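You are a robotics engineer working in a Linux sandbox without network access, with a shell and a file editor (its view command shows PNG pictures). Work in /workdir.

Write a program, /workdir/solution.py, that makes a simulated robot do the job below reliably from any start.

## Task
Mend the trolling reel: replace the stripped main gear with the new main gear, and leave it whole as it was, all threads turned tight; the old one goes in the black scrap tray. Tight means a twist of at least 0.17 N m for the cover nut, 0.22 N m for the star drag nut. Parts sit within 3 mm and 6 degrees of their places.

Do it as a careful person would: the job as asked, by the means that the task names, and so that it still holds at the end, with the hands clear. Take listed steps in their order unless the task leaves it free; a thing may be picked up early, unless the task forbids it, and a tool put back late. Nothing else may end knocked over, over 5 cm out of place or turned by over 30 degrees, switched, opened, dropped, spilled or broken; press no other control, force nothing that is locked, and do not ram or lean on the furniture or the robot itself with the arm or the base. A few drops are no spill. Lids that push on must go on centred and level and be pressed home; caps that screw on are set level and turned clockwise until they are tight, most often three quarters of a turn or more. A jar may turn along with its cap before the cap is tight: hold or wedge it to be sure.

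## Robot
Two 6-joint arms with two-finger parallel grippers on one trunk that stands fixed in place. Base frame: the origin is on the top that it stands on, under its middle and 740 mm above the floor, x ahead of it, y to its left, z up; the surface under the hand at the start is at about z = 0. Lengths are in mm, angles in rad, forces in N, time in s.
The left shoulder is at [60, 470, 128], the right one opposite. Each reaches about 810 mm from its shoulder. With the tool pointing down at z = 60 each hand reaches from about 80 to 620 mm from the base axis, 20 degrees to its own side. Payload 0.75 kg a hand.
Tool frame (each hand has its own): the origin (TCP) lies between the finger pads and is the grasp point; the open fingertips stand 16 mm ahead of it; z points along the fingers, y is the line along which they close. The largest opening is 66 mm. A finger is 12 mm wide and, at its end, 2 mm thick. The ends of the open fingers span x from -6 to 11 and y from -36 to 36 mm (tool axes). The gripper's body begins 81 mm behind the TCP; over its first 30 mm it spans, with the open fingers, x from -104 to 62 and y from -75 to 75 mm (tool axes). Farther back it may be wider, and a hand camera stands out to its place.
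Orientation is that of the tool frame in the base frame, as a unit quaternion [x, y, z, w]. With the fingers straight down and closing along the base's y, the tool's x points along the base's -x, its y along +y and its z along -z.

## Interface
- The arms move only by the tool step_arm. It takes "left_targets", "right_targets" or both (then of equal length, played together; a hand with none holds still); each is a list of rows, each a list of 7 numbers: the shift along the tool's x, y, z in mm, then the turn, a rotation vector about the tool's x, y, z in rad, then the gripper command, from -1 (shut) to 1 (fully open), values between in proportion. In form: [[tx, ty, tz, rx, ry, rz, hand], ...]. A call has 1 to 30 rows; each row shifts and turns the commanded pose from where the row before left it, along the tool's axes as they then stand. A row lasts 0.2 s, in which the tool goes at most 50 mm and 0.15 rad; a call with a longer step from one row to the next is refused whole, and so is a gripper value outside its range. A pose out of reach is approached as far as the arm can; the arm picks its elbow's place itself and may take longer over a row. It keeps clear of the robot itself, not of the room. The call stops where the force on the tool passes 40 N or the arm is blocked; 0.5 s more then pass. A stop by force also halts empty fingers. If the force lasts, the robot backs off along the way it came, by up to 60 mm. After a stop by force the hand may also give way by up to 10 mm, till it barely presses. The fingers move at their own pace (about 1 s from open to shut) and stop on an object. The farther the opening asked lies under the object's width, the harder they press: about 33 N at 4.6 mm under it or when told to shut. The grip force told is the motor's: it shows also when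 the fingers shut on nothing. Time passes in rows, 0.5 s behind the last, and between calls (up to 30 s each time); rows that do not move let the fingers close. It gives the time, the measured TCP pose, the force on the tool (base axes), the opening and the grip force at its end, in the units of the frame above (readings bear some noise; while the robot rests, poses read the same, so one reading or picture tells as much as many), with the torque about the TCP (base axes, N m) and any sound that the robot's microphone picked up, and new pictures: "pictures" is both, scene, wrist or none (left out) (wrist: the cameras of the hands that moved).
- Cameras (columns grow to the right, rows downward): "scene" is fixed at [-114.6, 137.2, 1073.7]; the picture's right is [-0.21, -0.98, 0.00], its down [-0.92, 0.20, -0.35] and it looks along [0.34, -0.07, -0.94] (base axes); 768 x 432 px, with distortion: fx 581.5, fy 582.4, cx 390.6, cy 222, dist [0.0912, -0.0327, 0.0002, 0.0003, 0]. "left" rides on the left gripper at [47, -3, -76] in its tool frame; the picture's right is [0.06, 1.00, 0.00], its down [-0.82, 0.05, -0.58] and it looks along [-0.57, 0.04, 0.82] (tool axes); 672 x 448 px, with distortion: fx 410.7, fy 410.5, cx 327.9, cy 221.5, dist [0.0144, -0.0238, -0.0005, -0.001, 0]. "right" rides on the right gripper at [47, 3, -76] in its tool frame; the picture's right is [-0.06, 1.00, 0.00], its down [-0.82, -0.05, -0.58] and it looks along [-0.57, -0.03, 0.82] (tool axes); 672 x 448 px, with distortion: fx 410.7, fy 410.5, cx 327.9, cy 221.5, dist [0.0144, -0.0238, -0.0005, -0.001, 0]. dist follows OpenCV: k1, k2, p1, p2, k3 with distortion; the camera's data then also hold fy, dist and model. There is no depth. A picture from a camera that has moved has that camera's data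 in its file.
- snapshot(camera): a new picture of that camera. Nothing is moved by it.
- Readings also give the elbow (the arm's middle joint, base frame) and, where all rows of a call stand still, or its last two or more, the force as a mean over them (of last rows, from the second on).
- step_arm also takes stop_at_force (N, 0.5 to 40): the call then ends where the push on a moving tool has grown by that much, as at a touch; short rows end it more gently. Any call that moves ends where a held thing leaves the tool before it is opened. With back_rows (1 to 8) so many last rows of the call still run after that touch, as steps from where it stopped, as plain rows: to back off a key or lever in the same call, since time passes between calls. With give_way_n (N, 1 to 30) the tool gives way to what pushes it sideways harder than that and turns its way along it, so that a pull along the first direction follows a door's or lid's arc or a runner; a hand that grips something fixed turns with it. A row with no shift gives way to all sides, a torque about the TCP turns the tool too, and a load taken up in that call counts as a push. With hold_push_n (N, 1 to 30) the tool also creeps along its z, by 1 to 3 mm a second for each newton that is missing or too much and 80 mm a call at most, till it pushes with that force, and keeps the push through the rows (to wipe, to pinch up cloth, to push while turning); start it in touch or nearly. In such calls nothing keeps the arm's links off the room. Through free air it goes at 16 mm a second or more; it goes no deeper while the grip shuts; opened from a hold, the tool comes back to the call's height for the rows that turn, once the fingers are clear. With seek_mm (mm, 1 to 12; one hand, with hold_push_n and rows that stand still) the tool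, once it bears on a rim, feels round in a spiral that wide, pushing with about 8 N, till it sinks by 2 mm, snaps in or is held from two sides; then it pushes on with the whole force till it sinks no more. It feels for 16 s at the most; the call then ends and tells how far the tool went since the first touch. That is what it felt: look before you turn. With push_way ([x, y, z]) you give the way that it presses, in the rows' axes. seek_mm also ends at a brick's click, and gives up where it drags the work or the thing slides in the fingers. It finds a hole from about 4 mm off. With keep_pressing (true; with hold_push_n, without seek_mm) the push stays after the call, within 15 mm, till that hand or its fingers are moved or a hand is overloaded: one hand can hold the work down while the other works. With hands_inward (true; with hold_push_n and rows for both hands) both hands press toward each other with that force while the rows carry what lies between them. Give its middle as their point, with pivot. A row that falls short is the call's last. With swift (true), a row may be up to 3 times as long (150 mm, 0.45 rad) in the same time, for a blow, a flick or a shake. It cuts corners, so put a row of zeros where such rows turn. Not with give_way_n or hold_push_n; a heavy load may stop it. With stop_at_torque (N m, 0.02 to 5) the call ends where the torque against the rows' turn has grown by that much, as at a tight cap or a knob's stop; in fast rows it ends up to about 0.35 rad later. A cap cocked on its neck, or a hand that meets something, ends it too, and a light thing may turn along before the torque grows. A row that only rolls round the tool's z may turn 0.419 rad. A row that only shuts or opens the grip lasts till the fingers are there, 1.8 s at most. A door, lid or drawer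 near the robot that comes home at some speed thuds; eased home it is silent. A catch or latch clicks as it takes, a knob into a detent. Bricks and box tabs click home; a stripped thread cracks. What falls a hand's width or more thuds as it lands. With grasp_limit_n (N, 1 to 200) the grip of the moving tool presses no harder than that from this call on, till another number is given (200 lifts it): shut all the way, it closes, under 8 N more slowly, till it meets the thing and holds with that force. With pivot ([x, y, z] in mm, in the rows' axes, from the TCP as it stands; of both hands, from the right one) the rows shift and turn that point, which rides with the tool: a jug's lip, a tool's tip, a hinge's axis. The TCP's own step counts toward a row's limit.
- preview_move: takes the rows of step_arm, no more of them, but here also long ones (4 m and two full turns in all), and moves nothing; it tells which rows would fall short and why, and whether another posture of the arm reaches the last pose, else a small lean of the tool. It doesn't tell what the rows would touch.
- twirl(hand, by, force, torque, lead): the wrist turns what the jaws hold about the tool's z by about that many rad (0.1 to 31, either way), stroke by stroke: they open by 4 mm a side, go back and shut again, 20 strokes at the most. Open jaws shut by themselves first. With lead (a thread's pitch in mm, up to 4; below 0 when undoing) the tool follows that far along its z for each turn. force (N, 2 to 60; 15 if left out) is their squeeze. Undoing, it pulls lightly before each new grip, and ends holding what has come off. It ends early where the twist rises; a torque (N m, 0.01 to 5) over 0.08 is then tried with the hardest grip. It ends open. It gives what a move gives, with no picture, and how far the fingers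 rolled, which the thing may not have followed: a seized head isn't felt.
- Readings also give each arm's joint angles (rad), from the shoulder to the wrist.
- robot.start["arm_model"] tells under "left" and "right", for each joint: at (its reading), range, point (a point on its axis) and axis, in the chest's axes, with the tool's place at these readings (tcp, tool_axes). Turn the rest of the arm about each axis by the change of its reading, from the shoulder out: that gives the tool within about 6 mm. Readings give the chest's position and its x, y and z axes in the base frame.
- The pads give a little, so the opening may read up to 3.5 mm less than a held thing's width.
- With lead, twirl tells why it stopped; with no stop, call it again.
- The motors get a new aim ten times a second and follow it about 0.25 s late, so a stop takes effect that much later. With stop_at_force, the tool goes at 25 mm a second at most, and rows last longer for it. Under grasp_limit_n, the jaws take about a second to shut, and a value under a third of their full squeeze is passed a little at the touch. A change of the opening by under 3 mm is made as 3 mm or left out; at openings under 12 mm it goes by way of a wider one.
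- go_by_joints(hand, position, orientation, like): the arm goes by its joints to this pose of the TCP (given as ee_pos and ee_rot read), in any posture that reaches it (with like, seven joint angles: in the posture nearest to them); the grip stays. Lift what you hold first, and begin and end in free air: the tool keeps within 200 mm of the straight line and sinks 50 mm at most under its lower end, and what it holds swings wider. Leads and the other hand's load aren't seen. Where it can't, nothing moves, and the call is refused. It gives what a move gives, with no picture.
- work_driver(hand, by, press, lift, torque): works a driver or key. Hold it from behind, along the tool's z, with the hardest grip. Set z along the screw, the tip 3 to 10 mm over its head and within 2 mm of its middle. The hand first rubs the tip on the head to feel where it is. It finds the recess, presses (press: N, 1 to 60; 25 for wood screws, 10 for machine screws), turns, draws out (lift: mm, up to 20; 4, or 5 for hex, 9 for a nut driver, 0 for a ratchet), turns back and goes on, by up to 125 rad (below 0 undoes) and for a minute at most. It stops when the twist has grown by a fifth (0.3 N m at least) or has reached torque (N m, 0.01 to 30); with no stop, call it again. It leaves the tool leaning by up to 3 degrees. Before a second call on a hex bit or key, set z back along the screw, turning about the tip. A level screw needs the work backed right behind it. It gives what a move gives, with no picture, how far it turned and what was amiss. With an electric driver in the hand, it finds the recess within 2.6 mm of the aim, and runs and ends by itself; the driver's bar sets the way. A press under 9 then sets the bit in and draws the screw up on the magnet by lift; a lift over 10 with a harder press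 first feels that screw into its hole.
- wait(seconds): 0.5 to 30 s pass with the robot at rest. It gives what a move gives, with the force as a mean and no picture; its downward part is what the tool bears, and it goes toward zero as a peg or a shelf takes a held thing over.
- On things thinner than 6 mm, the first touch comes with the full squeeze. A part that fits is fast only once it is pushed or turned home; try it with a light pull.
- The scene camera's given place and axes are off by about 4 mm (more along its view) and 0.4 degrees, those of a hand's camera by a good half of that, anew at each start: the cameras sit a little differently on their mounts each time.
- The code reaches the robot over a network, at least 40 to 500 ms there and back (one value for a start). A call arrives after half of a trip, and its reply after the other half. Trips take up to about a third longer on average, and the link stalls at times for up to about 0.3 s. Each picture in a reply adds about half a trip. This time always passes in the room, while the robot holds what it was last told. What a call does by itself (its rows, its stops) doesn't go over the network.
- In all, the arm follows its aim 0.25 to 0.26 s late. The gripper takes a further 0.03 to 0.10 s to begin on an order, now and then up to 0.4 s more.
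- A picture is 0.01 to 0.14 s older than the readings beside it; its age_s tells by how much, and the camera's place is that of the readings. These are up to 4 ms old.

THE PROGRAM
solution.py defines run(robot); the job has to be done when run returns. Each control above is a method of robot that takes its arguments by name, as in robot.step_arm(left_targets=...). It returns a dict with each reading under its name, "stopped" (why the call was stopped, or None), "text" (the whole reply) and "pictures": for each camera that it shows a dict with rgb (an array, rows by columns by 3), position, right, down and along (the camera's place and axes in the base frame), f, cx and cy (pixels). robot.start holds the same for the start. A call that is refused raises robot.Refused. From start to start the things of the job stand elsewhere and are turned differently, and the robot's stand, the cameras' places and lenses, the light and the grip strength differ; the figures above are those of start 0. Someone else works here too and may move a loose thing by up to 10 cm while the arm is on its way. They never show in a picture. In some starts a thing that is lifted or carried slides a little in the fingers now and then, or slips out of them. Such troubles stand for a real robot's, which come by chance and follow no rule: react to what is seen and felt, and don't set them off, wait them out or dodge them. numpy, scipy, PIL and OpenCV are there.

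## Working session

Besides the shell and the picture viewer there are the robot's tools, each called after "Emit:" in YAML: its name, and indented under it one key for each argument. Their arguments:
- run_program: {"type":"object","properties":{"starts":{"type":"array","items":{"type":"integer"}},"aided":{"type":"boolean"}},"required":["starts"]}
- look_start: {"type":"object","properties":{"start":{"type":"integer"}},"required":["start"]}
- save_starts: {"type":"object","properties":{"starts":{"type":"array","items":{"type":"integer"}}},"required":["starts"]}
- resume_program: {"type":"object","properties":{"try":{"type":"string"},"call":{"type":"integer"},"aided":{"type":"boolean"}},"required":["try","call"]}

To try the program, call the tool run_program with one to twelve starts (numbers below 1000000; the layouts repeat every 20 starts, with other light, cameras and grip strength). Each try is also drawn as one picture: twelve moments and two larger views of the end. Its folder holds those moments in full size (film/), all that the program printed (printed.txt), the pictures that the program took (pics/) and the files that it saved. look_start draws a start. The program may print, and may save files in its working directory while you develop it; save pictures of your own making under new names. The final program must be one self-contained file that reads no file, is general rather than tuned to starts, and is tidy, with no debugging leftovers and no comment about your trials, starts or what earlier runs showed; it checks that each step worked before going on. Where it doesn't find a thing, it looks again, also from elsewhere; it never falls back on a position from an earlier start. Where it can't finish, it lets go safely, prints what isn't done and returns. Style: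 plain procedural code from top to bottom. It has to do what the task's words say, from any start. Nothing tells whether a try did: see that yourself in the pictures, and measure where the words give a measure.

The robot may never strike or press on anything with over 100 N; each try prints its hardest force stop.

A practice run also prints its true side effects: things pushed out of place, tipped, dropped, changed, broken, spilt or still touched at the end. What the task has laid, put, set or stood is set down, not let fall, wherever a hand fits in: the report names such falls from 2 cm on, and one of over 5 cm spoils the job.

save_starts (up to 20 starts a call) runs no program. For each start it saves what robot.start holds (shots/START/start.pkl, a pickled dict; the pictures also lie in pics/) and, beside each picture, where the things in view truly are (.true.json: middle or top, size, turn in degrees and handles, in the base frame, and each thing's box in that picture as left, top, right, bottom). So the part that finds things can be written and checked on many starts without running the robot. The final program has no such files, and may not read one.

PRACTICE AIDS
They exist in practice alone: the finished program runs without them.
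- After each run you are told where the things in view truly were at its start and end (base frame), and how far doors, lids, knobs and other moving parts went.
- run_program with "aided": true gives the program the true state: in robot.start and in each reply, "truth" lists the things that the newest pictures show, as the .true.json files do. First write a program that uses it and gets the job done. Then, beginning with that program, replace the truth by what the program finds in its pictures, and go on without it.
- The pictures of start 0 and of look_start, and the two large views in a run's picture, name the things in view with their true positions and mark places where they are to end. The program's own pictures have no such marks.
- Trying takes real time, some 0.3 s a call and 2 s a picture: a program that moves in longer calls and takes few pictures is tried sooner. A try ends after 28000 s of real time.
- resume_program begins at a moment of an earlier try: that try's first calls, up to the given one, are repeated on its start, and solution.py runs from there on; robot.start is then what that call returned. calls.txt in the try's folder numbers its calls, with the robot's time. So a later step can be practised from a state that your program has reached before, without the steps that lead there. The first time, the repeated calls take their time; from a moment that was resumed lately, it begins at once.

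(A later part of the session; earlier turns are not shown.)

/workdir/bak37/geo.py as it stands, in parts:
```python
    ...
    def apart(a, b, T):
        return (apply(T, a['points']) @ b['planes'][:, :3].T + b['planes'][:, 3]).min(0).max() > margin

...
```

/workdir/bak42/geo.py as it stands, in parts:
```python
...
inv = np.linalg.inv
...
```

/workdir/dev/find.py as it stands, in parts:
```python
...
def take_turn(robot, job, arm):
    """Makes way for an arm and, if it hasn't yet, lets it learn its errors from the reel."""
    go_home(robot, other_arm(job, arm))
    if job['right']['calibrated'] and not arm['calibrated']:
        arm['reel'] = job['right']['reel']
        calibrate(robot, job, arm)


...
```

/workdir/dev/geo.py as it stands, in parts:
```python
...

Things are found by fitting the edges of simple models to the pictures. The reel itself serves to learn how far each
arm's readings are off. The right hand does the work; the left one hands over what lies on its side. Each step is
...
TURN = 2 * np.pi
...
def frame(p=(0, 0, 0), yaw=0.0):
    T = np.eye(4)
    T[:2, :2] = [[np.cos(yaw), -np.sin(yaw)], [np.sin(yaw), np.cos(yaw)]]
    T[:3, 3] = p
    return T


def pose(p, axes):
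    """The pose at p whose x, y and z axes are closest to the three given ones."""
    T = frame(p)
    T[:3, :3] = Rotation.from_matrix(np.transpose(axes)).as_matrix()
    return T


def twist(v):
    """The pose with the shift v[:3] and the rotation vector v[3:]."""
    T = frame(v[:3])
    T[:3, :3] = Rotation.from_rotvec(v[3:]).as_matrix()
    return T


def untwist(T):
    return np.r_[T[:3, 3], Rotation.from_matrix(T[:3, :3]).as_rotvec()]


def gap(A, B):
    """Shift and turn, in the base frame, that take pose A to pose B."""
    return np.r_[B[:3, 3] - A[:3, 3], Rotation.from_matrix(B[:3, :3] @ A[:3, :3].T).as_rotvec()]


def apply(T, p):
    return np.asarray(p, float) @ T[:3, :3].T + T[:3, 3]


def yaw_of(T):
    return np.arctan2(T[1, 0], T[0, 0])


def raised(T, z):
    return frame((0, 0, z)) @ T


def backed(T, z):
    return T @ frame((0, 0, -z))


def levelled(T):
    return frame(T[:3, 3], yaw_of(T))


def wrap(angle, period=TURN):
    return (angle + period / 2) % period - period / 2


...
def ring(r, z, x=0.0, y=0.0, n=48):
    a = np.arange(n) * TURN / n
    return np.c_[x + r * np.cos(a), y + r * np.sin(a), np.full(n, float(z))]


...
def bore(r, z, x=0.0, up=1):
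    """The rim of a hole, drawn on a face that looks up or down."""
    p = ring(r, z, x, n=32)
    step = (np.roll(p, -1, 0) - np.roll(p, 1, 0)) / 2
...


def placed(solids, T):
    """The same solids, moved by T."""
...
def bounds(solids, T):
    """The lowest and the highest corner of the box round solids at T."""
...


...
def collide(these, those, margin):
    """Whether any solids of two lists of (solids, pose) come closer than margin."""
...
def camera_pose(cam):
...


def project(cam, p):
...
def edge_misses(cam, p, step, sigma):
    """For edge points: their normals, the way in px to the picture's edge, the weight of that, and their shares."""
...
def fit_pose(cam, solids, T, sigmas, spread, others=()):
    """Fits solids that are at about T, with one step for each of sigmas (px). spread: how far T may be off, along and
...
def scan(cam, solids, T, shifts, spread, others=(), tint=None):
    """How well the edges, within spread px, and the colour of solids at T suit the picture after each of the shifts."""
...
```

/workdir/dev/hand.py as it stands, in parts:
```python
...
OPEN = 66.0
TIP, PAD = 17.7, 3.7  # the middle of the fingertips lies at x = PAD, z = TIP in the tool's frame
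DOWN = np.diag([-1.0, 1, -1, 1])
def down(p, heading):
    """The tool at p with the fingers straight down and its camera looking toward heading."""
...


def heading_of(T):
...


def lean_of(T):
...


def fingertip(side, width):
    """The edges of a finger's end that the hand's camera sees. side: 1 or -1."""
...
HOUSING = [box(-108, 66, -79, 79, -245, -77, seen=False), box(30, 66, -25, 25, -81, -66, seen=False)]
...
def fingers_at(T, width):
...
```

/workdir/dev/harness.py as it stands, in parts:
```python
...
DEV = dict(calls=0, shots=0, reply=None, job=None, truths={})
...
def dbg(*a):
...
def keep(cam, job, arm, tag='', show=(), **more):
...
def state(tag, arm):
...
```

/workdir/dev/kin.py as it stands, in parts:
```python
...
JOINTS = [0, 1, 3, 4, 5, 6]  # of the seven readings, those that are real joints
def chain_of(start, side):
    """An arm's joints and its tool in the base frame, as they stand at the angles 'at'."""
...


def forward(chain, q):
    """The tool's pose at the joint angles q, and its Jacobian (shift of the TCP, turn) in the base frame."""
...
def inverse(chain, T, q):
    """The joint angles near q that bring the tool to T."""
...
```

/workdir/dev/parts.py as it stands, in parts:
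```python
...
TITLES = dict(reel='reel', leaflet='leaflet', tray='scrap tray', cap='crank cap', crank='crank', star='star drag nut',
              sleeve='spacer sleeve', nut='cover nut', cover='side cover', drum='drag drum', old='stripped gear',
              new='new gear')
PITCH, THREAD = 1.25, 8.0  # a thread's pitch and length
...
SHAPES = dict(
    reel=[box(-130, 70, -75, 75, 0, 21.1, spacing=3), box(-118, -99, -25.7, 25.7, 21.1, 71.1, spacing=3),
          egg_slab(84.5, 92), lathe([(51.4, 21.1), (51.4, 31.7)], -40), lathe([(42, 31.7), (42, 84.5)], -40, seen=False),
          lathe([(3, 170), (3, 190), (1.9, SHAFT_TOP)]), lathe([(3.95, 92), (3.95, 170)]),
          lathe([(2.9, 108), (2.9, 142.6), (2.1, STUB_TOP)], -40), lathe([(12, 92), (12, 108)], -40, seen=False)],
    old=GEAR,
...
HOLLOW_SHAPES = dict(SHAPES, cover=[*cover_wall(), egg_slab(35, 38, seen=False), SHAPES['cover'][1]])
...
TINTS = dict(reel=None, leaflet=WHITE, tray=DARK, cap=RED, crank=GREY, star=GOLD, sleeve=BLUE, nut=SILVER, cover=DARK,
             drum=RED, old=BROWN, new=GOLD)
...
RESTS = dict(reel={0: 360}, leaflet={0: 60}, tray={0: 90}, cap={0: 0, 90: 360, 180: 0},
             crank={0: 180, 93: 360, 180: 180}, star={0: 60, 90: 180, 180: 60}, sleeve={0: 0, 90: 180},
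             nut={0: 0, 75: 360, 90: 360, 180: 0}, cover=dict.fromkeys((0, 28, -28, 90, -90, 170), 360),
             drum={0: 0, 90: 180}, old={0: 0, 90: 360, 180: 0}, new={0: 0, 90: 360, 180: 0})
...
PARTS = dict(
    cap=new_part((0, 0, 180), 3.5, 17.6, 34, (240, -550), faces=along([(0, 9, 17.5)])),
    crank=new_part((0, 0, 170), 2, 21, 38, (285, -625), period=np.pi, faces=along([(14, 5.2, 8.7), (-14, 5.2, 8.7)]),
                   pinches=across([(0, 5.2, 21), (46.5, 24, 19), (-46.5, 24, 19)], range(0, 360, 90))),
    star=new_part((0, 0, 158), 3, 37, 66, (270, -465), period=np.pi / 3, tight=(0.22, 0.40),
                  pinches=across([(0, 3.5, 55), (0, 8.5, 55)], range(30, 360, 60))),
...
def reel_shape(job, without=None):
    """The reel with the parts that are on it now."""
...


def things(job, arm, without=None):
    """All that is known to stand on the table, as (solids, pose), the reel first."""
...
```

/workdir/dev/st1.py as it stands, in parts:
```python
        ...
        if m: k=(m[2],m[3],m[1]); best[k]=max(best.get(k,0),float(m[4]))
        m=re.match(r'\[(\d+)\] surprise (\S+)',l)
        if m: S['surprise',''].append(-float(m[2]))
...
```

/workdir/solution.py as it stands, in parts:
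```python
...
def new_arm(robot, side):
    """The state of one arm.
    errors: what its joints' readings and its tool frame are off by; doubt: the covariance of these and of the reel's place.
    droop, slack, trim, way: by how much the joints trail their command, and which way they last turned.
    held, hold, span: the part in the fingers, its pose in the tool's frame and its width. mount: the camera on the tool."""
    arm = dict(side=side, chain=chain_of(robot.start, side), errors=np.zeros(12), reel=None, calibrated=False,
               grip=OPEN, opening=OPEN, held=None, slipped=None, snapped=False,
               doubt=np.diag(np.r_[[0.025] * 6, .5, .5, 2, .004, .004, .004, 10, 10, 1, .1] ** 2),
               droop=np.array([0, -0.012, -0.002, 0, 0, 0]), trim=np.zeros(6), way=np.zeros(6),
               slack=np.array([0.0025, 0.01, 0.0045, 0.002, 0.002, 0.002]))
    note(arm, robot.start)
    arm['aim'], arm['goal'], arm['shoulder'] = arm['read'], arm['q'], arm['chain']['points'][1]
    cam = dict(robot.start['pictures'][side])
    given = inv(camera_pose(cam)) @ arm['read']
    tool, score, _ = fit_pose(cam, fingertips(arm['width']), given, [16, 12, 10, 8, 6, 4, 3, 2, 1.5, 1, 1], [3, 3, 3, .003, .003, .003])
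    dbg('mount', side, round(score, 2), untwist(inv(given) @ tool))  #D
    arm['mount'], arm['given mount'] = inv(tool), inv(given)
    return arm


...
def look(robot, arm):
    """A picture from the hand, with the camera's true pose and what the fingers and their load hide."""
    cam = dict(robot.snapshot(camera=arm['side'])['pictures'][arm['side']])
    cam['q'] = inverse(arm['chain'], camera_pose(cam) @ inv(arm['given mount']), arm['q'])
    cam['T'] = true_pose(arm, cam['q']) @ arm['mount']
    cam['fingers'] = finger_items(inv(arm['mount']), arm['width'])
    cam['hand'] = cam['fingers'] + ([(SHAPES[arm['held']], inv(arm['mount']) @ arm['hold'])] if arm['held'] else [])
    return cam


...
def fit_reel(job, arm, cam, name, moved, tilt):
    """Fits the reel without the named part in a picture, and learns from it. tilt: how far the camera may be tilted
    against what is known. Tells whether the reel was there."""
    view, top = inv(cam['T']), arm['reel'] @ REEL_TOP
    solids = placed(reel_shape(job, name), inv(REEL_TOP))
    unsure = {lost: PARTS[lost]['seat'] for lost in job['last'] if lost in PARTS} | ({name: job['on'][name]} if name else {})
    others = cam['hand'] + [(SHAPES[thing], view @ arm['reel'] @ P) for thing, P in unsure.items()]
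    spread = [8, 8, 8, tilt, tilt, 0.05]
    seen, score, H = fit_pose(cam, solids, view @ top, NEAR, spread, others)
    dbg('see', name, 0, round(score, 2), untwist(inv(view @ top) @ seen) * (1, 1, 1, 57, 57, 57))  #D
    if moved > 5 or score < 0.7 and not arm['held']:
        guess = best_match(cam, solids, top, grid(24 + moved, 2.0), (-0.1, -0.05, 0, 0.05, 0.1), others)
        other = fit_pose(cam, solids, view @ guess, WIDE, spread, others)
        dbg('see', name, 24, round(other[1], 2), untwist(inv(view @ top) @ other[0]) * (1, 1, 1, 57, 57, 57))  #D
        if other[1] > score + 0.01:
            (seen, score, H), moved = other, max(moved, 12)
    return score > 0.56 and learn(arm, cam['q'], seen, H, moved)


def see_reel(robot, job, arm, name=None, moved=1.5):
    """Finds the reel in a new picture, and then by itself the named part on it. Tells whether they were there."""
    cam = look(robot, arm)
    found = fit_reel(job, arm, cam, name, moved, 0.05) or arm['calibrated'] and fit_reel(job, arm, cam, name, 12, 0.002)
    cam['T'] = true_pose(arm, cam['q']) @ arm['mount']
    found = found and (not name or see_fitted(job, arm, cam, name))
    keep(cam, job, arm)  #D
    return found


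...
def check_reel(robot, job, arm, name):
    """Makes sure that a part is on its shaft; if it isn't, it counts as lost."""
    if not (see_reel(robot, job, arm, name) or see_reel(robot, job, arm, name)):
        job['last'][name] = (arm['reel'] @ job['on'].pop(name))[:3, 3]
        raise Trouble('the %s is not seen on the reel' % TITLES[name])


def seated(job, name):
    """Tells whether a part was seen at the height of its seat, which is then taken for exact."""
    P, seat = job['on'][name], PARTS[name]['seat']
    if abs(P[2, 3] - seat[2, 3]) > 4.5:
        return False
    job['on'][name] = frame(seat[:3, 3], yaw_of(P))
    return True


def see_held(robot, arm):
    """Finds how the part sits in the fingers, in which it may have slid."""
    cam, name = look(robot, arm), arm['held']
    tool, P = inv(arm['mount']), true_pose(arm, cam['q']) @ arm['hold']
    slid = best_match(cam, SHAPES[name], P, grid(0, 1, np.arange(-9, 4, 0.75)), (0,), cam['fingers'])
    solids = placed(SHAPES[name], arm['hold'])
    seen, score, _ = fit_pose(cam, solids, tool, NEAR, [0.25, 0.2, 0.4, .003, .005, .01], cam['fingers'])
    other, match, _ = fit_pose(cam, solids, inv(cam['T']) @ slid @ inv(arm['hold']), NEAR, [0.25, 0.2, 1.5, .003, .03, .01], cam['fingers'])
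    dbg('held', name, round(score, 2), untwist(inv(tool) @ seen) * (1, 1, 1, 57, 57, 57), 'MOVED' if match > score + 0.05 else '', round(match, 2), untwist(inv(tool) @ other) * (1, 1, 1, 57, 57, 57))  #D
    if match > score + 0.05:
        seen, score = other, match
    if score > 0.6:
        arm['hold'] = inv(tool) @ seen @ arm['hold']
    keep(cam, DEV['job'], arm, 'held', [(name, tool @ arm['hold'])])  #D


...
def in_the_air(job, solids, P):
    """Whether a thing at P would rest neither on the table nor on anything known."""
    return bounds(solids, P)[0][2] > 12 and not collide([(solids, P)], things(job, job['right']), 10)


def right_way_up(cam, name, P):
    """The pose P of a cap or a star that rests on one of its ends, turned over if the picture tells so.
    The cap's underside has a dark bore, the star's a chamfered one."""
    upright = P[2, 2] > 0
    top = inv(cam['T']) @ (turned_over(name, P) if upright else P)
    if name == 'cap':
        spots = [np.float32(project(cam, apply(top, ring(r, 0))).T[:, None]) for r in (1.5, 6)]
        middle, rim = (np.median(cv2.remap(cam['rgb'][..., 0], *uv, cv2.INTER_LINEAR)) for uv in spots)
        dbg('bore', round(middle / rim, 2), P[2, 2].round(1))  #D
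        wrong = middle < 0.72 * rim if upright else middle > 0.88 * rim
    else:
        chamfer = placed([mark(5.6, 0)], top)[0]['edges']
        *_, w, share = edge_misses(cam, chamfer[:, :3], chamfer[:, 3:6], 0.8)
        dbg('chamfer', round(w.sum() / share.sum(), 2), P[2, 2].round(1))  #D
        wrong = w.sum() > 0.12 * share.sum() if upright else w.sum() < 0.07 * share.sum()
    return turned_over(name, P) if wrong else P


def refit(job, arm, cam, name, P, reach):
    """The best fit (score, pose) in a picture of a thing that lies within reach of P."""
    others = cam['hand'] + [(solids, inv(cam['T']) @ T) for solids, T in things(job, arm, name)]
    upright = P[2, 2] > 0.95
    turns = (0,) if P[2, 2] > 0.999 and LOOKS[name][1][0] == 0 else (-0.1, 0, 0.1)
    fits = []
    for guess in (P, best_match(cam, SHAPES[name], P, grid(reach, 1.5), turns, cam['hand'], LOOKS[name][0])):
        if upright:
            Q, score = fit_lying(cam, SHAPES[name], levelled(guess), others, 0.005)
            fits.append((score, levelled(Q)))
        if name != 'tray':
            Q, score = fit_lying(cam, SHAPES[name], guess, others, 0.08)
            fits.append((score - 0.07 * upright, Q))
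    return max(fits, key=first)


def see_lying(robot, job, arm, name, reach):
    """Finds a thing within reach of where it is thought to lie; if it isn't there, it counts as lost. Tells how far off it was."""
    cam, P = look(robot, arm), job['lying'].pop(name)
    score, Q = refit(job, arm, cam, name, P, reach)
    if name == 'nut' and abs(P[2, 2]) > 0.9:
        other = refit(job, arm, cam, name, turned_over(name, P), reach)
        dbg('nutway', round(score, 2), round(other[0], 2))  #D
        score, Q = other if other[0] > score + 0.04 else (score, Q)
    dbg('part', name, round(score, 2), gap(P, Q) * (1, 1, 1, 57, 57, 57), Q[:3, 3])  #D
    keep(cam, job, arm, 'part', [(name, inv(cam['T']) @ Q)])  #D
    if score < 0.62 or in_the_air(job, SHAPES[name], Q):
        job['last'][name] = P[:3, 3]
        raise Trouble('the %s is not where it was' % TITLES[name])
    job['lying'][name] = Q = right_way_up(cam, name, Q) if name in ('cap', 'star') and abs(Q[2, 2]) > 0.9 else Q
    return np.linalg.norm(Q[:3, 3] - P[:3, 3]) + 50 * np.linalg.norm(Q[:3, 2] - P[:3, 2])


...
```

```bash
cd /workdir/dev; 
cat > ctl.py <<'E'
from geo import *
from kin import *
from hand import *
from parts import *


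# ---------------------------------------------------------------- moving an arm

ERROR_WEIGHTS = np.array([2, 2, 1, 80, 80, 80])  # what the tool's shift and turn count for when it is brought in
JOINT_WEIGHTS = np.array([60, 200, 40, 60, 60, 30])  # and what it costs to move each joint for that
CLEAR = 245.0  # above this height the TCP may go anywhere


class Trouble(Exception):
    """A step did not work out."""


def note(arm, reply):
    """Takes over an arm's readings."""
    side = arm['side']
    arm['read'] = pose(reply[side + '_ee_pos'], Rotation.from_quat(reply[side + '_ee_rot']).as_matrix().T)
    arm['q'] = inverse(arm['chain'], arm['read'], np.array(reply[side + '_joint angles'])[JOINTS])
    arm['width'] = reply[side + '_grip_width']
    arm['force'], arm['torque'] = np.array(reply[side + '_wrist_force']), np.array(reply[side + '_wrist_torque'])
    arm['stopped'], arm['text'] = reply['stopped'], reply['text']
    arm['snapped'] |= 'heard: snap' in reply['text']


def new_arm(robot, side):
    """The state of one arm.
    read, q: the tool's pose and the joints' angles as read. aim: the commanded pose. goal: the angles wanted.
    errors: what the joints' readings and the tool's frame are off by. reel: where the reel stands for this arm.
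    doubt: the covariance of these two. droop, slack, trim: by how much the joints trail their command.
    way: how they last turned. grip: the commanded opening. opening: the one that frees the held part.
    held, hold, span: the part in the fingers, its pose in the tool's frame and its width.
    mount: the camera's pose in the tool's frame, found from the fingertips in its picture."""
    arm = dict(side=side, chain=chain_of(robot.start, side), errors=np.zeros(12), reel=None, calibrated=False,
               grip=OPEN, opening=OPEN, held=None, slipped=None, snapped=False,
               doubt=np.diag(np.r_[[0.025] * 6, .5, .5, 2, .004, .004, .004, 10, 10, 1, .1] ** 2),
               droop=np.array([0, -0.012, -0.002, 0, 0, 0]), trim=np.zeros(6), way=np.zeros(6),
               slack=np.array([0.0025, 0.01, 0.0045, 0.002, 0.002, 0.002]))
    note(arm, robot.start)
    arm['aim'], arm['goal'], arm['shoulder'] = arm['read'], arm['q'], arm['chain']['points'][1]
    cam = dict(robot.start['pictures'][side])
    given, tips = inv(camera_pose(cam)) @ arm['read'], [fingertip(s, arm['width']) for s in (1, -1)]
    tool = fit_pose(cam, tips, given, [16, 12, 10, 8, 6, 4, 3, 2, 1.5, 1, 1], [3, 3, 3, .003, .003, .003])[0]
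    dbg('mount', side, untwist(inv(given) @ tool))  #D
    arm['mount'], arm['given mount'] = inv(tool), inv(given)
    return arm


def true_pose(arm, q=None, errors=None):
    """Where the tool truly is when the motors read q."""
    errors = arm['errors'] if errors is None else errors
    return forward(arm['chain'], (arm['q'] if q is None else q) + errors[:6])[0] @ twist(errors[6:])


def wanted(arm):
    return true_pose(arm, arm['goal'])


def joints_for(arm, T, near):
    """The angles that the motors read when the tool truly is at T."""
    return inverse(arm['chain'], T @ inv(twist(arm['errors'][6:])), near + arm['errors'][:6]) - arm['errors'][:6]


def bearing(arm, p):
    return np.arctan2(p[1] - arm['shoulder'][1], p[0] - arm['shoulder'][0])


def radius(arm, p):
    return norm((p - arm['shoulder'])[..., :2], axis=-1)


def posture(arm, T):
    """Joint angles for T with the elbow up, or None where the arm can't take that pose with ease."""
    wrist = backed(T, 200)[:3, 3]
    if not 170 < radius(arm, wrist) < 640:
        return None
    way = bearing(arm, wrist)
    q = joints_for(arm, T, np.array([way, 0.1, 1.4, 0, 1.6, wrap(way - heading_of(T))]))
    q[5] = wrap(q[5])
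    low, high = arm['chain']['limits'].T
    easy = (q > low + 0.12).all() and (q < high - 0.12).all() and q[2] > 0.4 and q[4] > 0.35 and abs(q[3]) < 1.4
    return q if easy and np.abs(gap(true_pose(arm, q), T)).max() < 0.01 else None


def within_reach(arm, T, most=300):
    """T, drawn toward the shoulder or pushed away from it as far as needed, or None."""
    way = bearing(arm, T[:3, 3]) + np.pi * (radius(arm, T[:3, 3]) < 230)
    for back in range(0, most, 3):
        near = frame((-back * np.cos(way), -back * np.sin(way), 0)) @ T
        if posture(arm, near) is not None:
            return near
    return None


def line(A, B, pace):
    """Poses on the straight way from A to B, at most pace apart."""
    step = gap(A, B)
    n = int(max(norm(step[:3]) / pace, norm(step[3:]) / 0.12)) + 1
    poses = [twist(step * k / n) for k in range(1, n + 1)]
    for P in poses:
        P[:3, :3], P[:3, 3] = P[:3, :3] @ A[:3, :3], P[:3, 3] + A[:3, 3]
    return poses


def check_hold(arm):
    if arm['held'] and (arm['width'] < arm['span'] - 4 or 'left the tool' in (arm['stopped'] or '')):
        arm['slipped'], arm['held'] = arm['held'], None
        raise Trouble('the %s has slipped from the fingers' % TITLES[arm['slipped']])


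def play(robot, arm, aims, **options):
    """Sends the commanded poses as rows. Tells whether all of them ran."""
    grip = np.clip(2 * arm['grip'] / OPEN - 1, -1, 1)
    rows = [[float(v) for v in (*untwist(inv(A) @ B), grip)] for A, B in zip([arm['aim']] + aims, aims)]
    for k in range(0, len(rows), 30):
        note(arm, robot.step_arm(**{arm['side'] + '_targets': rows[k:k + 30]}, **options))
        done = not arm['stopped'] and 'out of reach' not in arm['text']
        if done:
            arm['aim'] = aims[:k + 30][-1].copy()
        else:
            state('STOP', arm)  #D
            arm['aim'], arm['goal'], arm['way'] = arm['read'], arm['q'], np.zeros(6)
        check_hold(arm)
        if not done:
            return False
    return True


def command(arm, q):
    """The pose to command so that the joints come to rest at q."""
    return forward(arm['chain'], q + arm['droop'] + arm['trim'] + arm['way'] * arm['slack'])[0]


def anchor(robot, arm):
    """Takes the strain out of the arm and makes the commanded pose known again."""
    arm['way'], arm['goal'] = np.zeros(6), arm['q']
    T = command(arm, arm['q'])
    try:
        note(arm, robot.go_by_joints(hand=arm['side'], like=np.insert(arm['q'], 2, 0).tolist(),
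                                     position=T[:3, 3].tolist(),
                                     orientation=Rotation.from_matrix(T[:3, :3]).as_quat().tolist()))
        arm['aim'] = T
    except robot.Refused:  # too near the robot's own body; the command stays as it is
        pass


def follow(robot, arm, poses, **options):
    """Leads the tool through true poses, allowing for the joints' droop and slack. Tells whether it wasn't stopped."""
    aims, turning = [arm['aim']], arm['q']
    for T in poses:
        q = arm['goal'] = joints_for(arm, T, arm['goal'])
        arm['way'] = np.where(np.abs(q - turning) > 0.002, np.sign(q - turning), arm['way'])
        turning = turning + arm['way'] * np.maximum((q - turning) * arm['way'], 0)
        aim = command(arm, q)
        step = gap(aims[-1], aim)
        aims += [aim] if norm(step[:3]) < 49 and norm(step[3:]) < 0.149 else line(aims[-1], aim, 40)
    return play(robot, arm, aims[1:], **options)


def settle(robot, arm, T, within):
    """Trims the command until the tool is that close to T, or gets no closer."""
    for n in range(15):
        arm['trim'] = np.clip(arm['trim'] + 0.7 * (arm['goal'] - arm['q']) * np.abs(arm['way']), -0.045, 0.045)
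        error = gap(true_pose(arm), T)
        if norm(error * (1, 1, 0.5, 35, 35, 25)) < within * (1 + 0.05 * n) or n == 14:
            break
        J = forward(arm['chain'], arm['q'])[1] * ERROR_WEIGHTS[:, None]
        step = np.linalg.solve(J.T @ J + np.diag(JOINT_WEIGHTS ** 2), J.T @ (error * ERROR_WEIGHTS))
        arm['goal'], arm['way'] = arm['q'] + step, np.sign(step) * (np.abs(step) > 0.0008)
        if not play(robot, arm, line(arm['aim'], command(arm, arm['goal']), 40)):
            raise Trouble('the %s hand has met something' % arm['side'])
    arm['goal'], arm['way'] = arm['q'], np.zeros(6)
    dbg('settle', n, error * (1, 1, 1, 57, 57, 57))  #D


def try_move(robot, arm, T, pace):
    """Takes the tool to T, or as near as it reaches, in a straight line unless that leads over the arm's base.
    pace: the longest step of a row. Tells whether it wasn't stopped."""
    T = within_reach(arm, T)
    if T is None:
        raise Trouble('a place is out of reach')
    way, turn = gap(wanted(arm), T), posture(arm, T) - arm['goal']
    n = int(max(norm(way[:3]) / pace, norm(turn[[0, 3, 5]]) / 0.13, norm(way[3:]) / 0.13)) + 1
    poses = [true_pose(arm, arm['goal'] + turn * k / n) for k in range(n + 1)]
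    chord = np.linspace(wanted(arm)[:3, 3], T[:3, 3], n + 1)
    radii = radius(arm, chord)
    straight = radii.min() > min(200, radii[0] - 10, radii[-1] - 10)
    for P, p in zip(poses, chord):
        P[:3, 3] = p if straight else (*P[:2, 3], p[2])
    if norm(way[:3]) > 60:
        arm['trim'] = arm['trim'] * (1, 0, 0, 1, 0, 1)
    return follow(robot, arm, poses[1:-1] + line(poses[-2], T, min(pace, 12)))


def move(robot, arm, T, within=None, pace=35):
    if not try_move(robot, arm, T, pace):
        raise Trouble('the %s hand was stopped on its way' % arm['side'])
    if within:
        settle(robot, arm, within_reach(arm, T), within)


def rise(robot, arm, by, pace):
    try_move(robot, arm, raised(wanted(arm), by), pace)


def rise_to(robot, arm, z, pace=25):
    """Goes straight up until the TCP truly is at z or higher."""
    for _ in range(4):
        if true_pose(arm)[2, 3] > z - 2.5:
            return
        rise(robot, arm, z - min(wanted(arm)[2, 3], true_pose(arm)[2, 3]), pace)
    if true_pose(arm)[2, 3] < z - 6:
        raise Trouble('the %s hand is held down' % arm['side'])


def step_down(robot, arm, by):
    """Goes down by one step. Tells whether the tool has come to bear on something."""
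    z = arm['read'][2, 3]
    done = follow(robot, arm, line(wanted(arm), raised(wanted(arm), -by), 3))
    state('lower', arm)  #D
    return not done or arm['force'][2] > (8 if z - arm['read'][2, 3] < 0.8 * by else 12)


def feel_slack(robot, arm):
    """Nods the shoulder to measure how far it trails either way."""
    q, lags = arm['goal'], []
    for ends in ((0, -0.06), (-0.06, 0)):
        poses = [forward(arm['chain'], q + (0, angle, 0, 0, 0, 0))[0] for angle in np.linspace(*ends, 12)]
        play(robot, arm, line(arm['aim'], poses[0], 40) + poses[1:])
        lags.append(q[1] + ends[1] - arm['q'][1])
    arm['droop'][1], arm['slack'][1], arm['trim'][1] = np.mean(lags), max(0.45 * (lags[1] - lags[0]), 0), 0
    dbg('slack', np.multiply(lags, 1000))  #D


def set_grip(robot, arm, width):
    arm['grip'] = width
    play(robot, arm, [arm['aim']])


def roll(robot, arm, by):
    """Rolls the open hand quickly about the middle of its pads."""
    n = int(abs(by) / 0.4) + 1
    turns = [frame((PAD, 0, 0), by * k / n) @ frame((-PAD, 0, 0)) for k in range(1, n + 1)]
    start = wanted(arm)
    for D in turns[::3] + turns[-1:]:
        arm['goal'] = joints_for(arm, start @ D, arm['goal'])
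    arm['way'] = np.zeros(6)
    play(robot, arm, [arm['aim'] @ D for D in turns])


def on_thread(by):
    """How a nut moves when it is turned clockwise by that much."""
    return frame((0, 0, -PITCH * by / TURN), -by)


def screw(robot, arm, hold, by, rest=0, **options):
    """Turns the hand clockwise about the upright axis of a nut at hold, following the thread, and then stands still
    for rest rows. Tells whether it wasn't stopped."""
    start = wanted(arm)
    axis = frame(apply(start, hold[:3, 3]))
    angles = np.r_[np.linspace(0, by, int(abs(by) / 0.13) + 2)[1:], [by] * rest]
    return follow(robot, arm, [axis @ on_thread(angle) @ inv(axis) @ start for angle in angles], **options)
E
cat > see.py <<'E'
from ctl import *


# ---------------------------------------------------------------- seeing things where they are expected

REEL_TOP = frame((0, 0, 150))
WIDE = (10, 10, 8, 8, 6, 6, 4, 4, 3, 3, 2, 2)  # the sigmas of a fit, from a rough guess
NEAR = (6, 6, 4, 3, 3, 2, 2, 1.5, 1.5)  # and from a good one


def look(robot, arm):
    """A picture from the hand, with the camera's true pose and what the fingers and their load hide."""
    cam, tool = dict(robot.snapshot(camera=arm['side'])['pictures'][arm['side']]), inv(arm['mount'])
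    cam['q'] = inverse(arm['chain'], camera_pose(cam) @ inv(arm['given mount']), arm['q'])
    cam['T'] = true_pose(arm, cam['q']) @ arm['mount']
    cam['fingers'] = fingers_at(tool, arm['width'])
    cam['hand'] = cam['fingers'] + ([(SHAPES[arm['held']], tool @ arm['hold'])] if arm['held'] else [])
    return cam


def hiding(cam, items):
    """The hand and a list of (solids, pose), in the camera's frame."""
    return cam['hand'] + [(solids, inv(cam['T']) @ T) for solids, T in items]


def grid(reach, step):
    """Level shifts of up to reach."""
    a = np.arange(-(reach // step), reach // step + 1) * step
    shifts = np.stack(np.meshgrid(a, a, [0.0]), -1).reshape(-1, 3)
    return shifts[norm(shifts, axis=1) <= reach]


def heights(low, high):
    """Upright shifts."""
    return np.outer(np.arange(low, high + 0.1, 0.75), (0, 0, 1))


def best_match(cam, solids, P, shifts, turns, others, tint=None):
    """The pose P, shifted and turned about the upright so that it suits the picture best."""
    view = inv(cam['T'])
    turned = [frame(P[:3, 3], turn) @ frame(-P[:3, 3]) @ P for turn in turns]
    scores = [scan(cam, solids, view @ Q, shifts @ view[:3, :3].T, 3, others, tint) for Q in turned]
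    k, i = np.unravel_index(np.argmax(scores), np.shape(scores))
    return frame(shifts[i]) @ turned[k]


def learn(arm, q, seen, H, moved):
    """A Kalman step on the arm's errors and the reel's place, from the reel's top as seen in the camera's frame.
    moved: how far the reel may have gone since the last look. Tells whether what was seen is credible."""
    def miss(x):
        top = arm['reel'] @ frame(x[12:15], x[15]) @ REEL_TOP
        return untwist(inv(seen) @ inv(true_pose(arm, q, x[:12]) @ arm['mount']) @ top)

    P = arm['doubt'] + np.diag(np.r_[np.zeros(12), moved, moved, min(moved / 3, 0.7), moved / 80] ** 2)
    x = np.r_[arm['errors'], 0, 0, 0, 0]
    r = miss(x)
    J = np.transpose([(miss(x + 1e-4 * d) - r) / 1e-4 for d in np.eye(16)])
    S = inv(J @ P @ J.T + inv(H) + np.diag(np.square([.3, .3, .3, .003, .003, .003])))
    dbg('surprise', round(r @ S @ r, 1))  #D
    if r @ S @ r > 60:
        return False
    K = P @ J.T @ S
    x -= K @ r
    arm['doubt'] = P - K @ J @ P
    arm['errors'], arm['reel'] = x[:12], arm['reel'] @ frame(x[12:15], x[15])
    return True


def fit_reel(job, arm, cam, name, moved, tilt):
    """Fits the reel without the named part in a picture, and learns from it. tilt: how far the camera may be tilted
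    against what is known. Tells whether the reel was there."""
    view, top = inv(cam['T']), arm['reel'] @ REEL_TOP
    solids = placed(reel_shape(job, name), inv(REEL_TOP))
    unsure = {lost: PARTS[lost]['seat'] for lost in job['last'] if lost in PARTS}
    if name:
        unsure[name] = job['on'][name]
    others = hiding(cam, [(SHAPES[part], arm['reel'] @ P) for part, P in unsure.items()])
    spread = [8, 8, 8, tilt, tilt, 0.05]
    seen, score, H = fit_pose(cam, solids, view @ top, NEAR, spread, others)
    dbg('see', name, 0, round(score, 2), untwist(inv(view @ top) @ seen) * (1, 1, 1, 57, 57, 57))  #D
    if moved > 5 or (score < 0.7 and not arm['held']):
        guess = best_match(cam, solids, top, grid(24 + moved, 2.0), (-0.1, -0.05, 0, 0.05, 0.1), others)
        other = fit_pose(cam, solids, view @ guess, WIDE, spread, others)
        dbg('see', name, 24, round(other[1], 2), untwist(inv(view @ top) @ other[0]) * (1, 1, 1, 57, 57, 57))  #D
        if other[1] > score + 0.01:
            (seen, score, H), moved = other, max(moved, 12)
    return score > 0.56 and learn(arm, cam['q'], seen, H, moved)


def fit_on_shaft(job, arm, cam, name):
    """Finds how high on its shaft a part sits and how it is turned. Tells whether it was there."""
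    solids, period = SHAPES[name], PARTS[name]['period']
    others = hiding(cam, [(reel_shape(job, name), arm['reel'])])
    turns = np.arange(-period / 2, period / 2, 0.04) if period and name != 'cover' else (0,)
    guess = best_match(cam, solids, arm['reel'] @ job['on'][name], heights(-4.5, 4.5), turns, others)
    spread = [0.3, 0.3, 2, 0.01, 0.01, 0.05 if period else 0.001]
    seen, score, _ = fit_pose(cam, solids, inv(cam['T']) @ guess, NEAR, spread, others)
    P = inv(arm['reel']) @ cam['T'] @ seen
    dbg('fitted', name, round(score, 2), untwist(inv(PARTS[name]['seat']) @ P) * (1, 1, 1, 57, 57, 57))  #D
    if score > 0.6:
        job['on'][name] = frame((*PARTS[name]['seat'][:2, 3], P[2, 3]), yaw_of(P))
    return score > 0.6


def see_reel(robot, job, arm, name=None, moved=1.5):
    """Finds the reel in a new picture, and then by itself the named part on it. Tells whether they were there."""
    cam = look(robot, arm)
    found = fit_reel(job, arm, cam, name, moved, 0.05)
    if not found and arm['calibrated']:
        found = fit_reel(job, arm, cam, name, 12, 0.002)
    cam['T'] = true_pose(arm, cam['q']) @ arm['mount']
    found = found and (not name or fit_on_shaft(job, arm, cam, name))
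    keep(cam, job, arm)  #D
    return found


def check_on_shaft(robot, job, arm, name):
    """Makes sure that a part is on its shaft; if it isn't, it counts as lost."""
    if not any(see_reel(robot, job, arm, name) for _ in range(2)):
        job['last'][name] = (arm['reel'] @ job['on'].pop(name))[:3, 3]
        raise Trouble('the %s is not seen on the reel' % TITLES[name])


def seated(job, name):
    """Tells whether a part was seen at the height of its seat, which is then taken for exact."""
    P, seat = job['on'][name], PARTS[name]['seat']
    if abs(P[2, 3] - seat[2, 3]) > 4.5:
        return False
    job['on'][name] = frame(seat[:3, 3], yaw_of(P))
    return True


def see_held(robot, arm):
    """Finds how the part sits in the fingers, in which it may have slid."""
    cam, shape, hold = look(robot, arm), SHAPES[arm['held']], arm['hold']
    tool, solids = inv(arm['mount']), placed(shape, hold)
    seen, score, _ = fit_pose(cam, solids, tool, NEAR, [0.25, 0.2, 0.4, .003, .005, .01], cam['fingers'])
    slid = inv(cam['T']) @ best_match(cam, shape, cam['T'] @ tool @ hold, heights(-9, 3.75), (0,), cam['fingers'])
    other, match, _ = fit_pose(cam, solids, slid @ inv(hold), NEAR, [0.25, 0.2, 1.5, .003, .03, .01], cam['fingers'])
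    dbg('held', arm['held'], round(score, 2), untwist(inv(tool) @ seen) * (1, 1, 1, 57, 57, 57), 'MOVED' if match > score + 0.05 else '', round(match, 2), untwist(inv(tool) @ other) * (1, 1, 1, 57, 57, 57))  #D
    if match > score + 0.05:
        seen, score = other, match
    if score > 0.6:
        arm['hold'] = inv(tool) @ seen @ hold
    keep(cam, DEV['job'], arm, 'held', [(arm['held'], tool @ arm['hold'])])  #D


def fit_lying(cam, solids, P, others, tilt, sigmas=NEAR):
    """Fits a thing that lies at about P and may be tilted by that much more. Gives its pose and how well it fits."""
    middle, spread = frame(np.mean(bounds(solids, P), 0)), [8, 8, 1 + 15 * tilt, tilt, tilt, 0.1]
    seen, score, _ = fit_pose(cam, placed(solids, inv(middle) @ P), inv(cam['T']) @ middle, sigmas, spread, others)
    return cam['T'] @ seen @ inv(middle) @ P, score


def refit(job, arm, cam, name, P, reach):
    """The best fit (score, pose) in a picture of a thing that lies within reach of P."""
    others, upright, fits = hiding(cam, things(job, arm, name)), P[2, 2] > 0.95, []
    turns = (0,) if P[2, 2] > 0.999 and RESTS[name][0] == 0 else (-0.1, 0, 0.1)
    for guess in (P, best_match(cam, SHAPES[name], P, grid(reach, 1.5), turns, cam['hand'], TINTS[name])):
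        if upright:
            Q, score = fit_lying(cam, SHAPES[name], levelled(guess), others, 0.005)
            fits.append((score, levelled(Q)))
        if name != 'tray':
            Q, score = fit_lying(cam, SHAPES[name], guess, others, 0.08)
            fits.append((score - 0.07 * upright, Q))
    return max(fits, key=first)


def turned_over(name, P):
    return P @ twist([0, 0, bounds(SHAPES[name], frame())[1][2], np.pi, 0, 0])


def right_way_up(cam, name, P):
    """The pose P of a cap or a star that rests on one of its ends, turned over if the picture tells so.
    The cap's underside has a dark bore, the star's a chamfered one."""
    upright = P[2, 2] > 0
    top = inv(cam['T']) @ (turned_over(name, P) if upright else P)
    if name == 'cap':
        rings = [np.float32(project(cam, apply(top, ring(r, 0))).T[:, None]) for r in (1.5, 6)]
        middle, rim = (np.median(cv2.remap(cam['rgb'][..., 0], *uv, cv2.INTER_LINEAR)) for uv in rings)
        dbg('bore', round(middle / rim, 2), P[2, 2].round(1))  #D
        wrong = middle < 0.72 * rim if upright else middle > 0.88 * rim
    else:
        chamfer = placed([bore(5.6, 0)], top)[0]['edges']
        *_, w, share = edge_misses(cam, chamfer[:, :3], chamfer[:, 3:6], 0.8)
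        dbg('chamfer', round(w.sum() / share.sum(), 2), P[2, 2].round(1))  #D
        wrong = w.sum() > 0.12 * share.sum() if upright else w.sum() < 0.07 * share.sum()
    return turned_over(name, P) if wrong else P


def in_the_air(job, solids, P):
    """Whether a thing at P would rest neither on the table nor on anything known."""
    return bounds(solids, P)[0][2] > 12 and not collide([(solids, P)], things(job, job['right']), 10)


def see_lying(robot, job, arm, name, reach):
    """Finds a thing within reach of where it is thought to lie; if it isn't there, it counts as lost.
    Tells how far off it was."""
    cam, P = look(robot, arm), job['lying'].pop(name)
    score, Q = refit(job, arm, cam, name, P, reach)
    if name == 'nut' and abs(P[2, 2]) > 0.9:
        other = refit(job, arm, cam, name, turned_over(name, P), reach)
        dbg('nutway', round(score, 2), round(other[0], 2))  #D
        if other[0] > score + 0.04:
            score, Q = other
    dbg('part', name, round(score, 2), gap(P, Q) * (1, 1, 1, 57, 57, 57), Q[:3, 3])  #D
    keep(cam, job, arm, 'part', [(name, inv(cam['T']) @ Q)])  #D
    if score < 0.62 or in_the_air(job, SHAPES[name], Q):
        job['last'][name] = P[:3, 3]
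        raise Trouble('the %s is not where it was' % TITLES[name])
    if name in ('cap', 'star') and abs(Q[2, 2]) > 0.9:
        Q = right_way_up(cam, name, Q)
    job['lying'][name] = Q
    return norm(Q[:3, 3] - P[:3, 3]) + 50 * norm(Q[:3, 2] - P[:3, 2])
E
cat > plan.py <<'E'
from see import *


# ---------------------------------------------------------------- choosing ways, grips and places

LEANS = np.radians([-35, 49])  # how far the hand can lean when it grips; above 0 with its camera on the low side
UPRIGHT, ON_SIDE, UPSIDE_DOWN = range(3)


def overhang(arm):
    """How far the fingers, or what they hold, reach below the TCP."""
    T = wanted(arm)
    return max(TIP, T[2, 3] - bounds(SHAPES[arm['held']], T @ arm['hold'])[0][2]) if arm['held'] else TIP


def over_table(arm):
    """The height at which the TCP passes over what lies on the table."""
    return 65 + overhang(arm)


def over_reel(job, arm):
    """The height at which the TCP passes over the reel."""
    return (218 if 'crank' in job['on'] else 205) + overhang(arm)


def by_reel(arm, points, lean=0.0):
    room = (200 if arm['held'] == 'cover' else 165) + 150 * np.sin(lean)
    return norm(points[..., :2] - arm['reel'][:2, 3], axis=-1) < room


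def above(job, arm, T):
    """T, raised to where the hand is free to move and turn."""
    z = over_reel(job, arm) if by_reel(arm, T[:3, 3], lean_of(T)) else over_table(arm)
    return raised(T, max(0, z + 20 * (lean_of(T) > 0.2) - T[2, 3]))


def travel(robot, job, arm, T):
    """Goes to T, as low as the things on the way allow, and upright between the two ends."""
    if lean_of(wanted(arm)) > 0.2:
        rise_to(robot, arm, above(job, arm, wanted(arm))[2, 3])
        move(robot, arm, down(wanted(arm)[:3, 3], heading_of(wanted(arm))))
    start, end = wanted(arm), above(job, arm, T)
    path = np.linspace(start[:3, 3], end[:3, 3], 41)
    near = by_reel(arm, path)
    if norm((end - start)[:2, 3]) > 25 or lean_of(T) > 0.2:
        rise_to(robot, arm, over_reel(job, arm) if near.any() else over_table(arm))
        if near.any() and not near[-1]:
            move(robot, arm, down((*path[near][-1, :2], wanted(arm)[2, 3]), heading_of(T)))
        if lean_of(T) > 0.2:
            move(robot, arm, down(end[:3, 3], heading_of(T)))
        if end[2, 3] > T[2, 3] + 4:
            move(robot, arm, end)
    move(robot, arm, T)


def go_home(robot, arm):
    home = down((300, arm['shoulder'][1], 300), 0)
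    if np.abs(gap(wanted(arm), home)).max() > 1:
        rise_to(robot, arm, CLEAR)
        move(robot, arm, home)


def has_room(job, arm, T, width, margin, without=None):
    """Whether the hand, open that far and with what it holds, can come to T from above and from behind."""
    def hits(P):
        load = [(SHAPES[arm['held']], raised(P, 2) @ arm['hold'])] if arm['held'] else []
        return collide(fingers_at(P, width) + [(HOUSING, P)] + load, obstacles, margin)

    obstacles, back = things(job, arm, without) + job['fixed'] + job['barred'], backed(T, 55)
    if hits(T) or posture(arm, T) is None or posture(arm, back) is None:
        return False
    top = within_reach(arm, above(job, arm, back), 45 if lean_of(T) > 0.2 else 120)
    if top is None:
        return False
    way = line(T, back, 20) + line(back, top, 30) + (line(T, above(job, arm, T), 30) if arm['held'] else [])
    return not any(hits(P) for P in way)


def grasp(name, turn=0.0):
    """The tool's pose in the frame of a part that it holds from straight above."""
    return down((0, 0, PARTS[name]['tips']), np.pi + PARTS[name]['turn'] + turn) @ frame((-PAD, 0, -TIP))


def slanted_grips(P, pinches, sway):
    """Grips at the pinches of a part at P that the hand can lean to, with its fingers out of level by an amount in the
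    range sway. Those come first from which the part is most easily stood up."""
    for pitch in sorted(np.radians(np.arange(-180, 180, 4)), key=lambda a: max(-a / LEANS)):
        leaned = twist([0, 0, 0, 0, pitch, 0]) @ frame((-PAD, 0, 4.5 - TIP))
        for pinch, width in pinches:
            G = pinch @ leaned
            slant, cant, dip = P[2] @ G[:, :3]
            if dip < -0.55 and sway[0] <= abs(cant) < sway[1] and np.sin(LEANS[0]) <= -slant <= np.sin(LEANS[1]):
                yield P, G, width, False


def grips(arm, name, P):
    """Ways to grip a part that lies at P, the best first: its pose, the tool's pose in its frame, the width,
    and whether that is the straight grip."""
    part = PARTS[name]
    if P[2, 2] > 0.999:
        best = bearing(arm, P[:3, 3]) - heading_of(P @ grasp(name))
        turns = np.arange(0, TURN - 0.01, part['period']) if part['period'] else best + np.arange(24) * TURN / 24
        for turn in sorted(turns, key=lambda a: abs(wrap(a - best))):
            yield P @ frame(yaw=turn), grasp(name), part['width'], True
    yield from slanted_grips(P, part['pinches'], (0, 0.22))
    yield from slanted_grips(P, part['pinches'], (0.22, 0.65))
    yield from slanted_grips(P, part['faces'], (0, 0.4))


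def can_close(job, arm, name, P, T, width, opening):
    """Whether the open hand at T is clear of a part at P and of what that lies on, and meets nothing else on closing."""
    hand = fingers_at(T, opening) + [(HOUSING, T)]
    closing = [item for w in np.arange(width, opening, 8) for item in fingers_at(T, w)]
    return (min(bounds(*item)[0][2] for item in hand) > bounds(SHAPES[name], P)[0][2] + 0.5
            and not collide(hand, [(HOLLOW_SHAPES[name], P)], 0.5) and not collide(closing, things(job, arm, name), -1))


def choose_grip(job, arm, name):
    """The first of the grips for which there is room, if need be with little to spare, or None."""
    part, least = PARTS[name], 13 if name == 'star' else 5
    for spare, margin in ((part['opening'] - part['width'], 2), (least + 4, 0), (least, -1)):
        for P, G, width, straight in grips(arm, name, job['lying'][name]):
            opening = min(OPEN, width + spare)
            if can_close(job, arm, name, P, P @ G, width, opening) and has_room(job, arm, P @ G, opening, margin, name):
                return dict(P=P, G=G, width=width, opening=opening, straight=straight)
    return None


def best_rest(name, hold):
    """The best way (UPRIGHT, ON_SIDE, UPSIDE_DOWN) to set down a part so held, and how the tool is turned for it."""
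    leaned = [DOWN @ twist([0, 0, 0, 0, -lean, 0]) for lean in np.radians(np.arange(-45, 63))]
    leaned = [T for T in leaned if bounds(HOUSING, T)[0][2] > bounds(SHAPES[name], T @ hold)[0][2] + 8]
    tilts = np.arccos(np.clip([(T @ hold)[2, 2] for T in leaned], -1, 1))
    on_side = 1.37 if name in ('old', 'new') else np.pi / 2  # a gear on its rim tends to fall toward its hub
    for rest, tilt in ((UPRIGHT, 0), (ON_SIDE, on_side), (UPSIDE_DOWN, np.pi)):
        k = np.argmin(np.abs(tilts - tilt) + [0.1 * lean_of(T) for T in leaned])
        if abs(tilts[k] - tilt) < 0.24:
            break
    if name == 'crank' and rest == UPSIDE_DOWN:  # set down on the edges of its knobs, it rolls onto its side
        return ON_SIDE, leaned[k] @ twist([0, 0, 0, 0.85, 0, 0])
    return rest, leaned[k]


def placing(arm, T, spot):
    """The tool, turned like T, where the part that it holds rests with its middle over spot."""
    low, high = bounds(SHAPES[arm['held']], T @ arm['hold'])
    return frame(spot - (*(low + high)[:2] / 2, low[2])) @ T


def settled(name, P):
    """The pose into which a part that is let go at P tips."""
    tilt, way = np.arccos(np.clip(P[2, 2], -1, 1)), np.arctan2(P[1, 2], P[0, 2])
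    rest = min(np.radians(list(RESTS[name])), key=lambda a: abs(a - tilt))
    Q = frame(yaw=way) @ twist([0, 0, 0, 0, rest - tilt, 0]) @ frame(yaw=-way) @ P
    (low, high), (new_low, new_high) = bounds(SHAPES[name], P), bounds(SHAPES[name], Q)
    return frame((*(low + high - new_low - new_high)[:2] / 2, low[2] - new_low[2])) @ Q


def choose_place(job, arm, spot, reach, margin):
    """The tool's pose and the free place, within reach of spot, at which to set the held part down. That is upright if
    the grip allows it, and else so that the right hand can take it again and turn it further."""
    def goes_on(P):
        grip = choose_grip(dict(job, lying={**job['lying'], name: P}), dict(right, held=None), name)
        return grip and (grip['straight'] or best_rest(name, inv(grip['G']))[0] < rest)

    name, right = arm['held'], job['right']
    rest, leaned = best_rest(name, arm['hold'])
    held = leaned @ arm['hold']
    for p in spot + sorted(grid(reach, 15 if rest == UPRIGHT else 30), key=norm):
        if abs(p[1]) > 660 or not 190 < radius(right, p) < 570:
            continue
        if rest == ON_SIDE:
            yaws = bearing(right, p) - np.arctan2(held[1, 2], held[0, 2]) + np.array([1.6, -1.6, 1.2, -1.2])
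        else:
            best = bearing(arm, p) - (heading_of(held @ grasp(name)) if name == 'cover' else 0)
            yaws = best + 0.2 * np.array(sorted(range(-10, 11), key=abs))
        for yaw in yaws:
            T = placing(arm, frame(yaw=yaw) @ leaned, p)
            if has_room(job, arm, T, arm['opening'], margin):
                if goes_on(settled(name, T @ arm['hold'])):
                    return T, p
                if rest != ON_SIDE:
                    break
    raise Trouble('there is no room to set the %s down' % TITLES[name])
E
```

```text
(no output)
```

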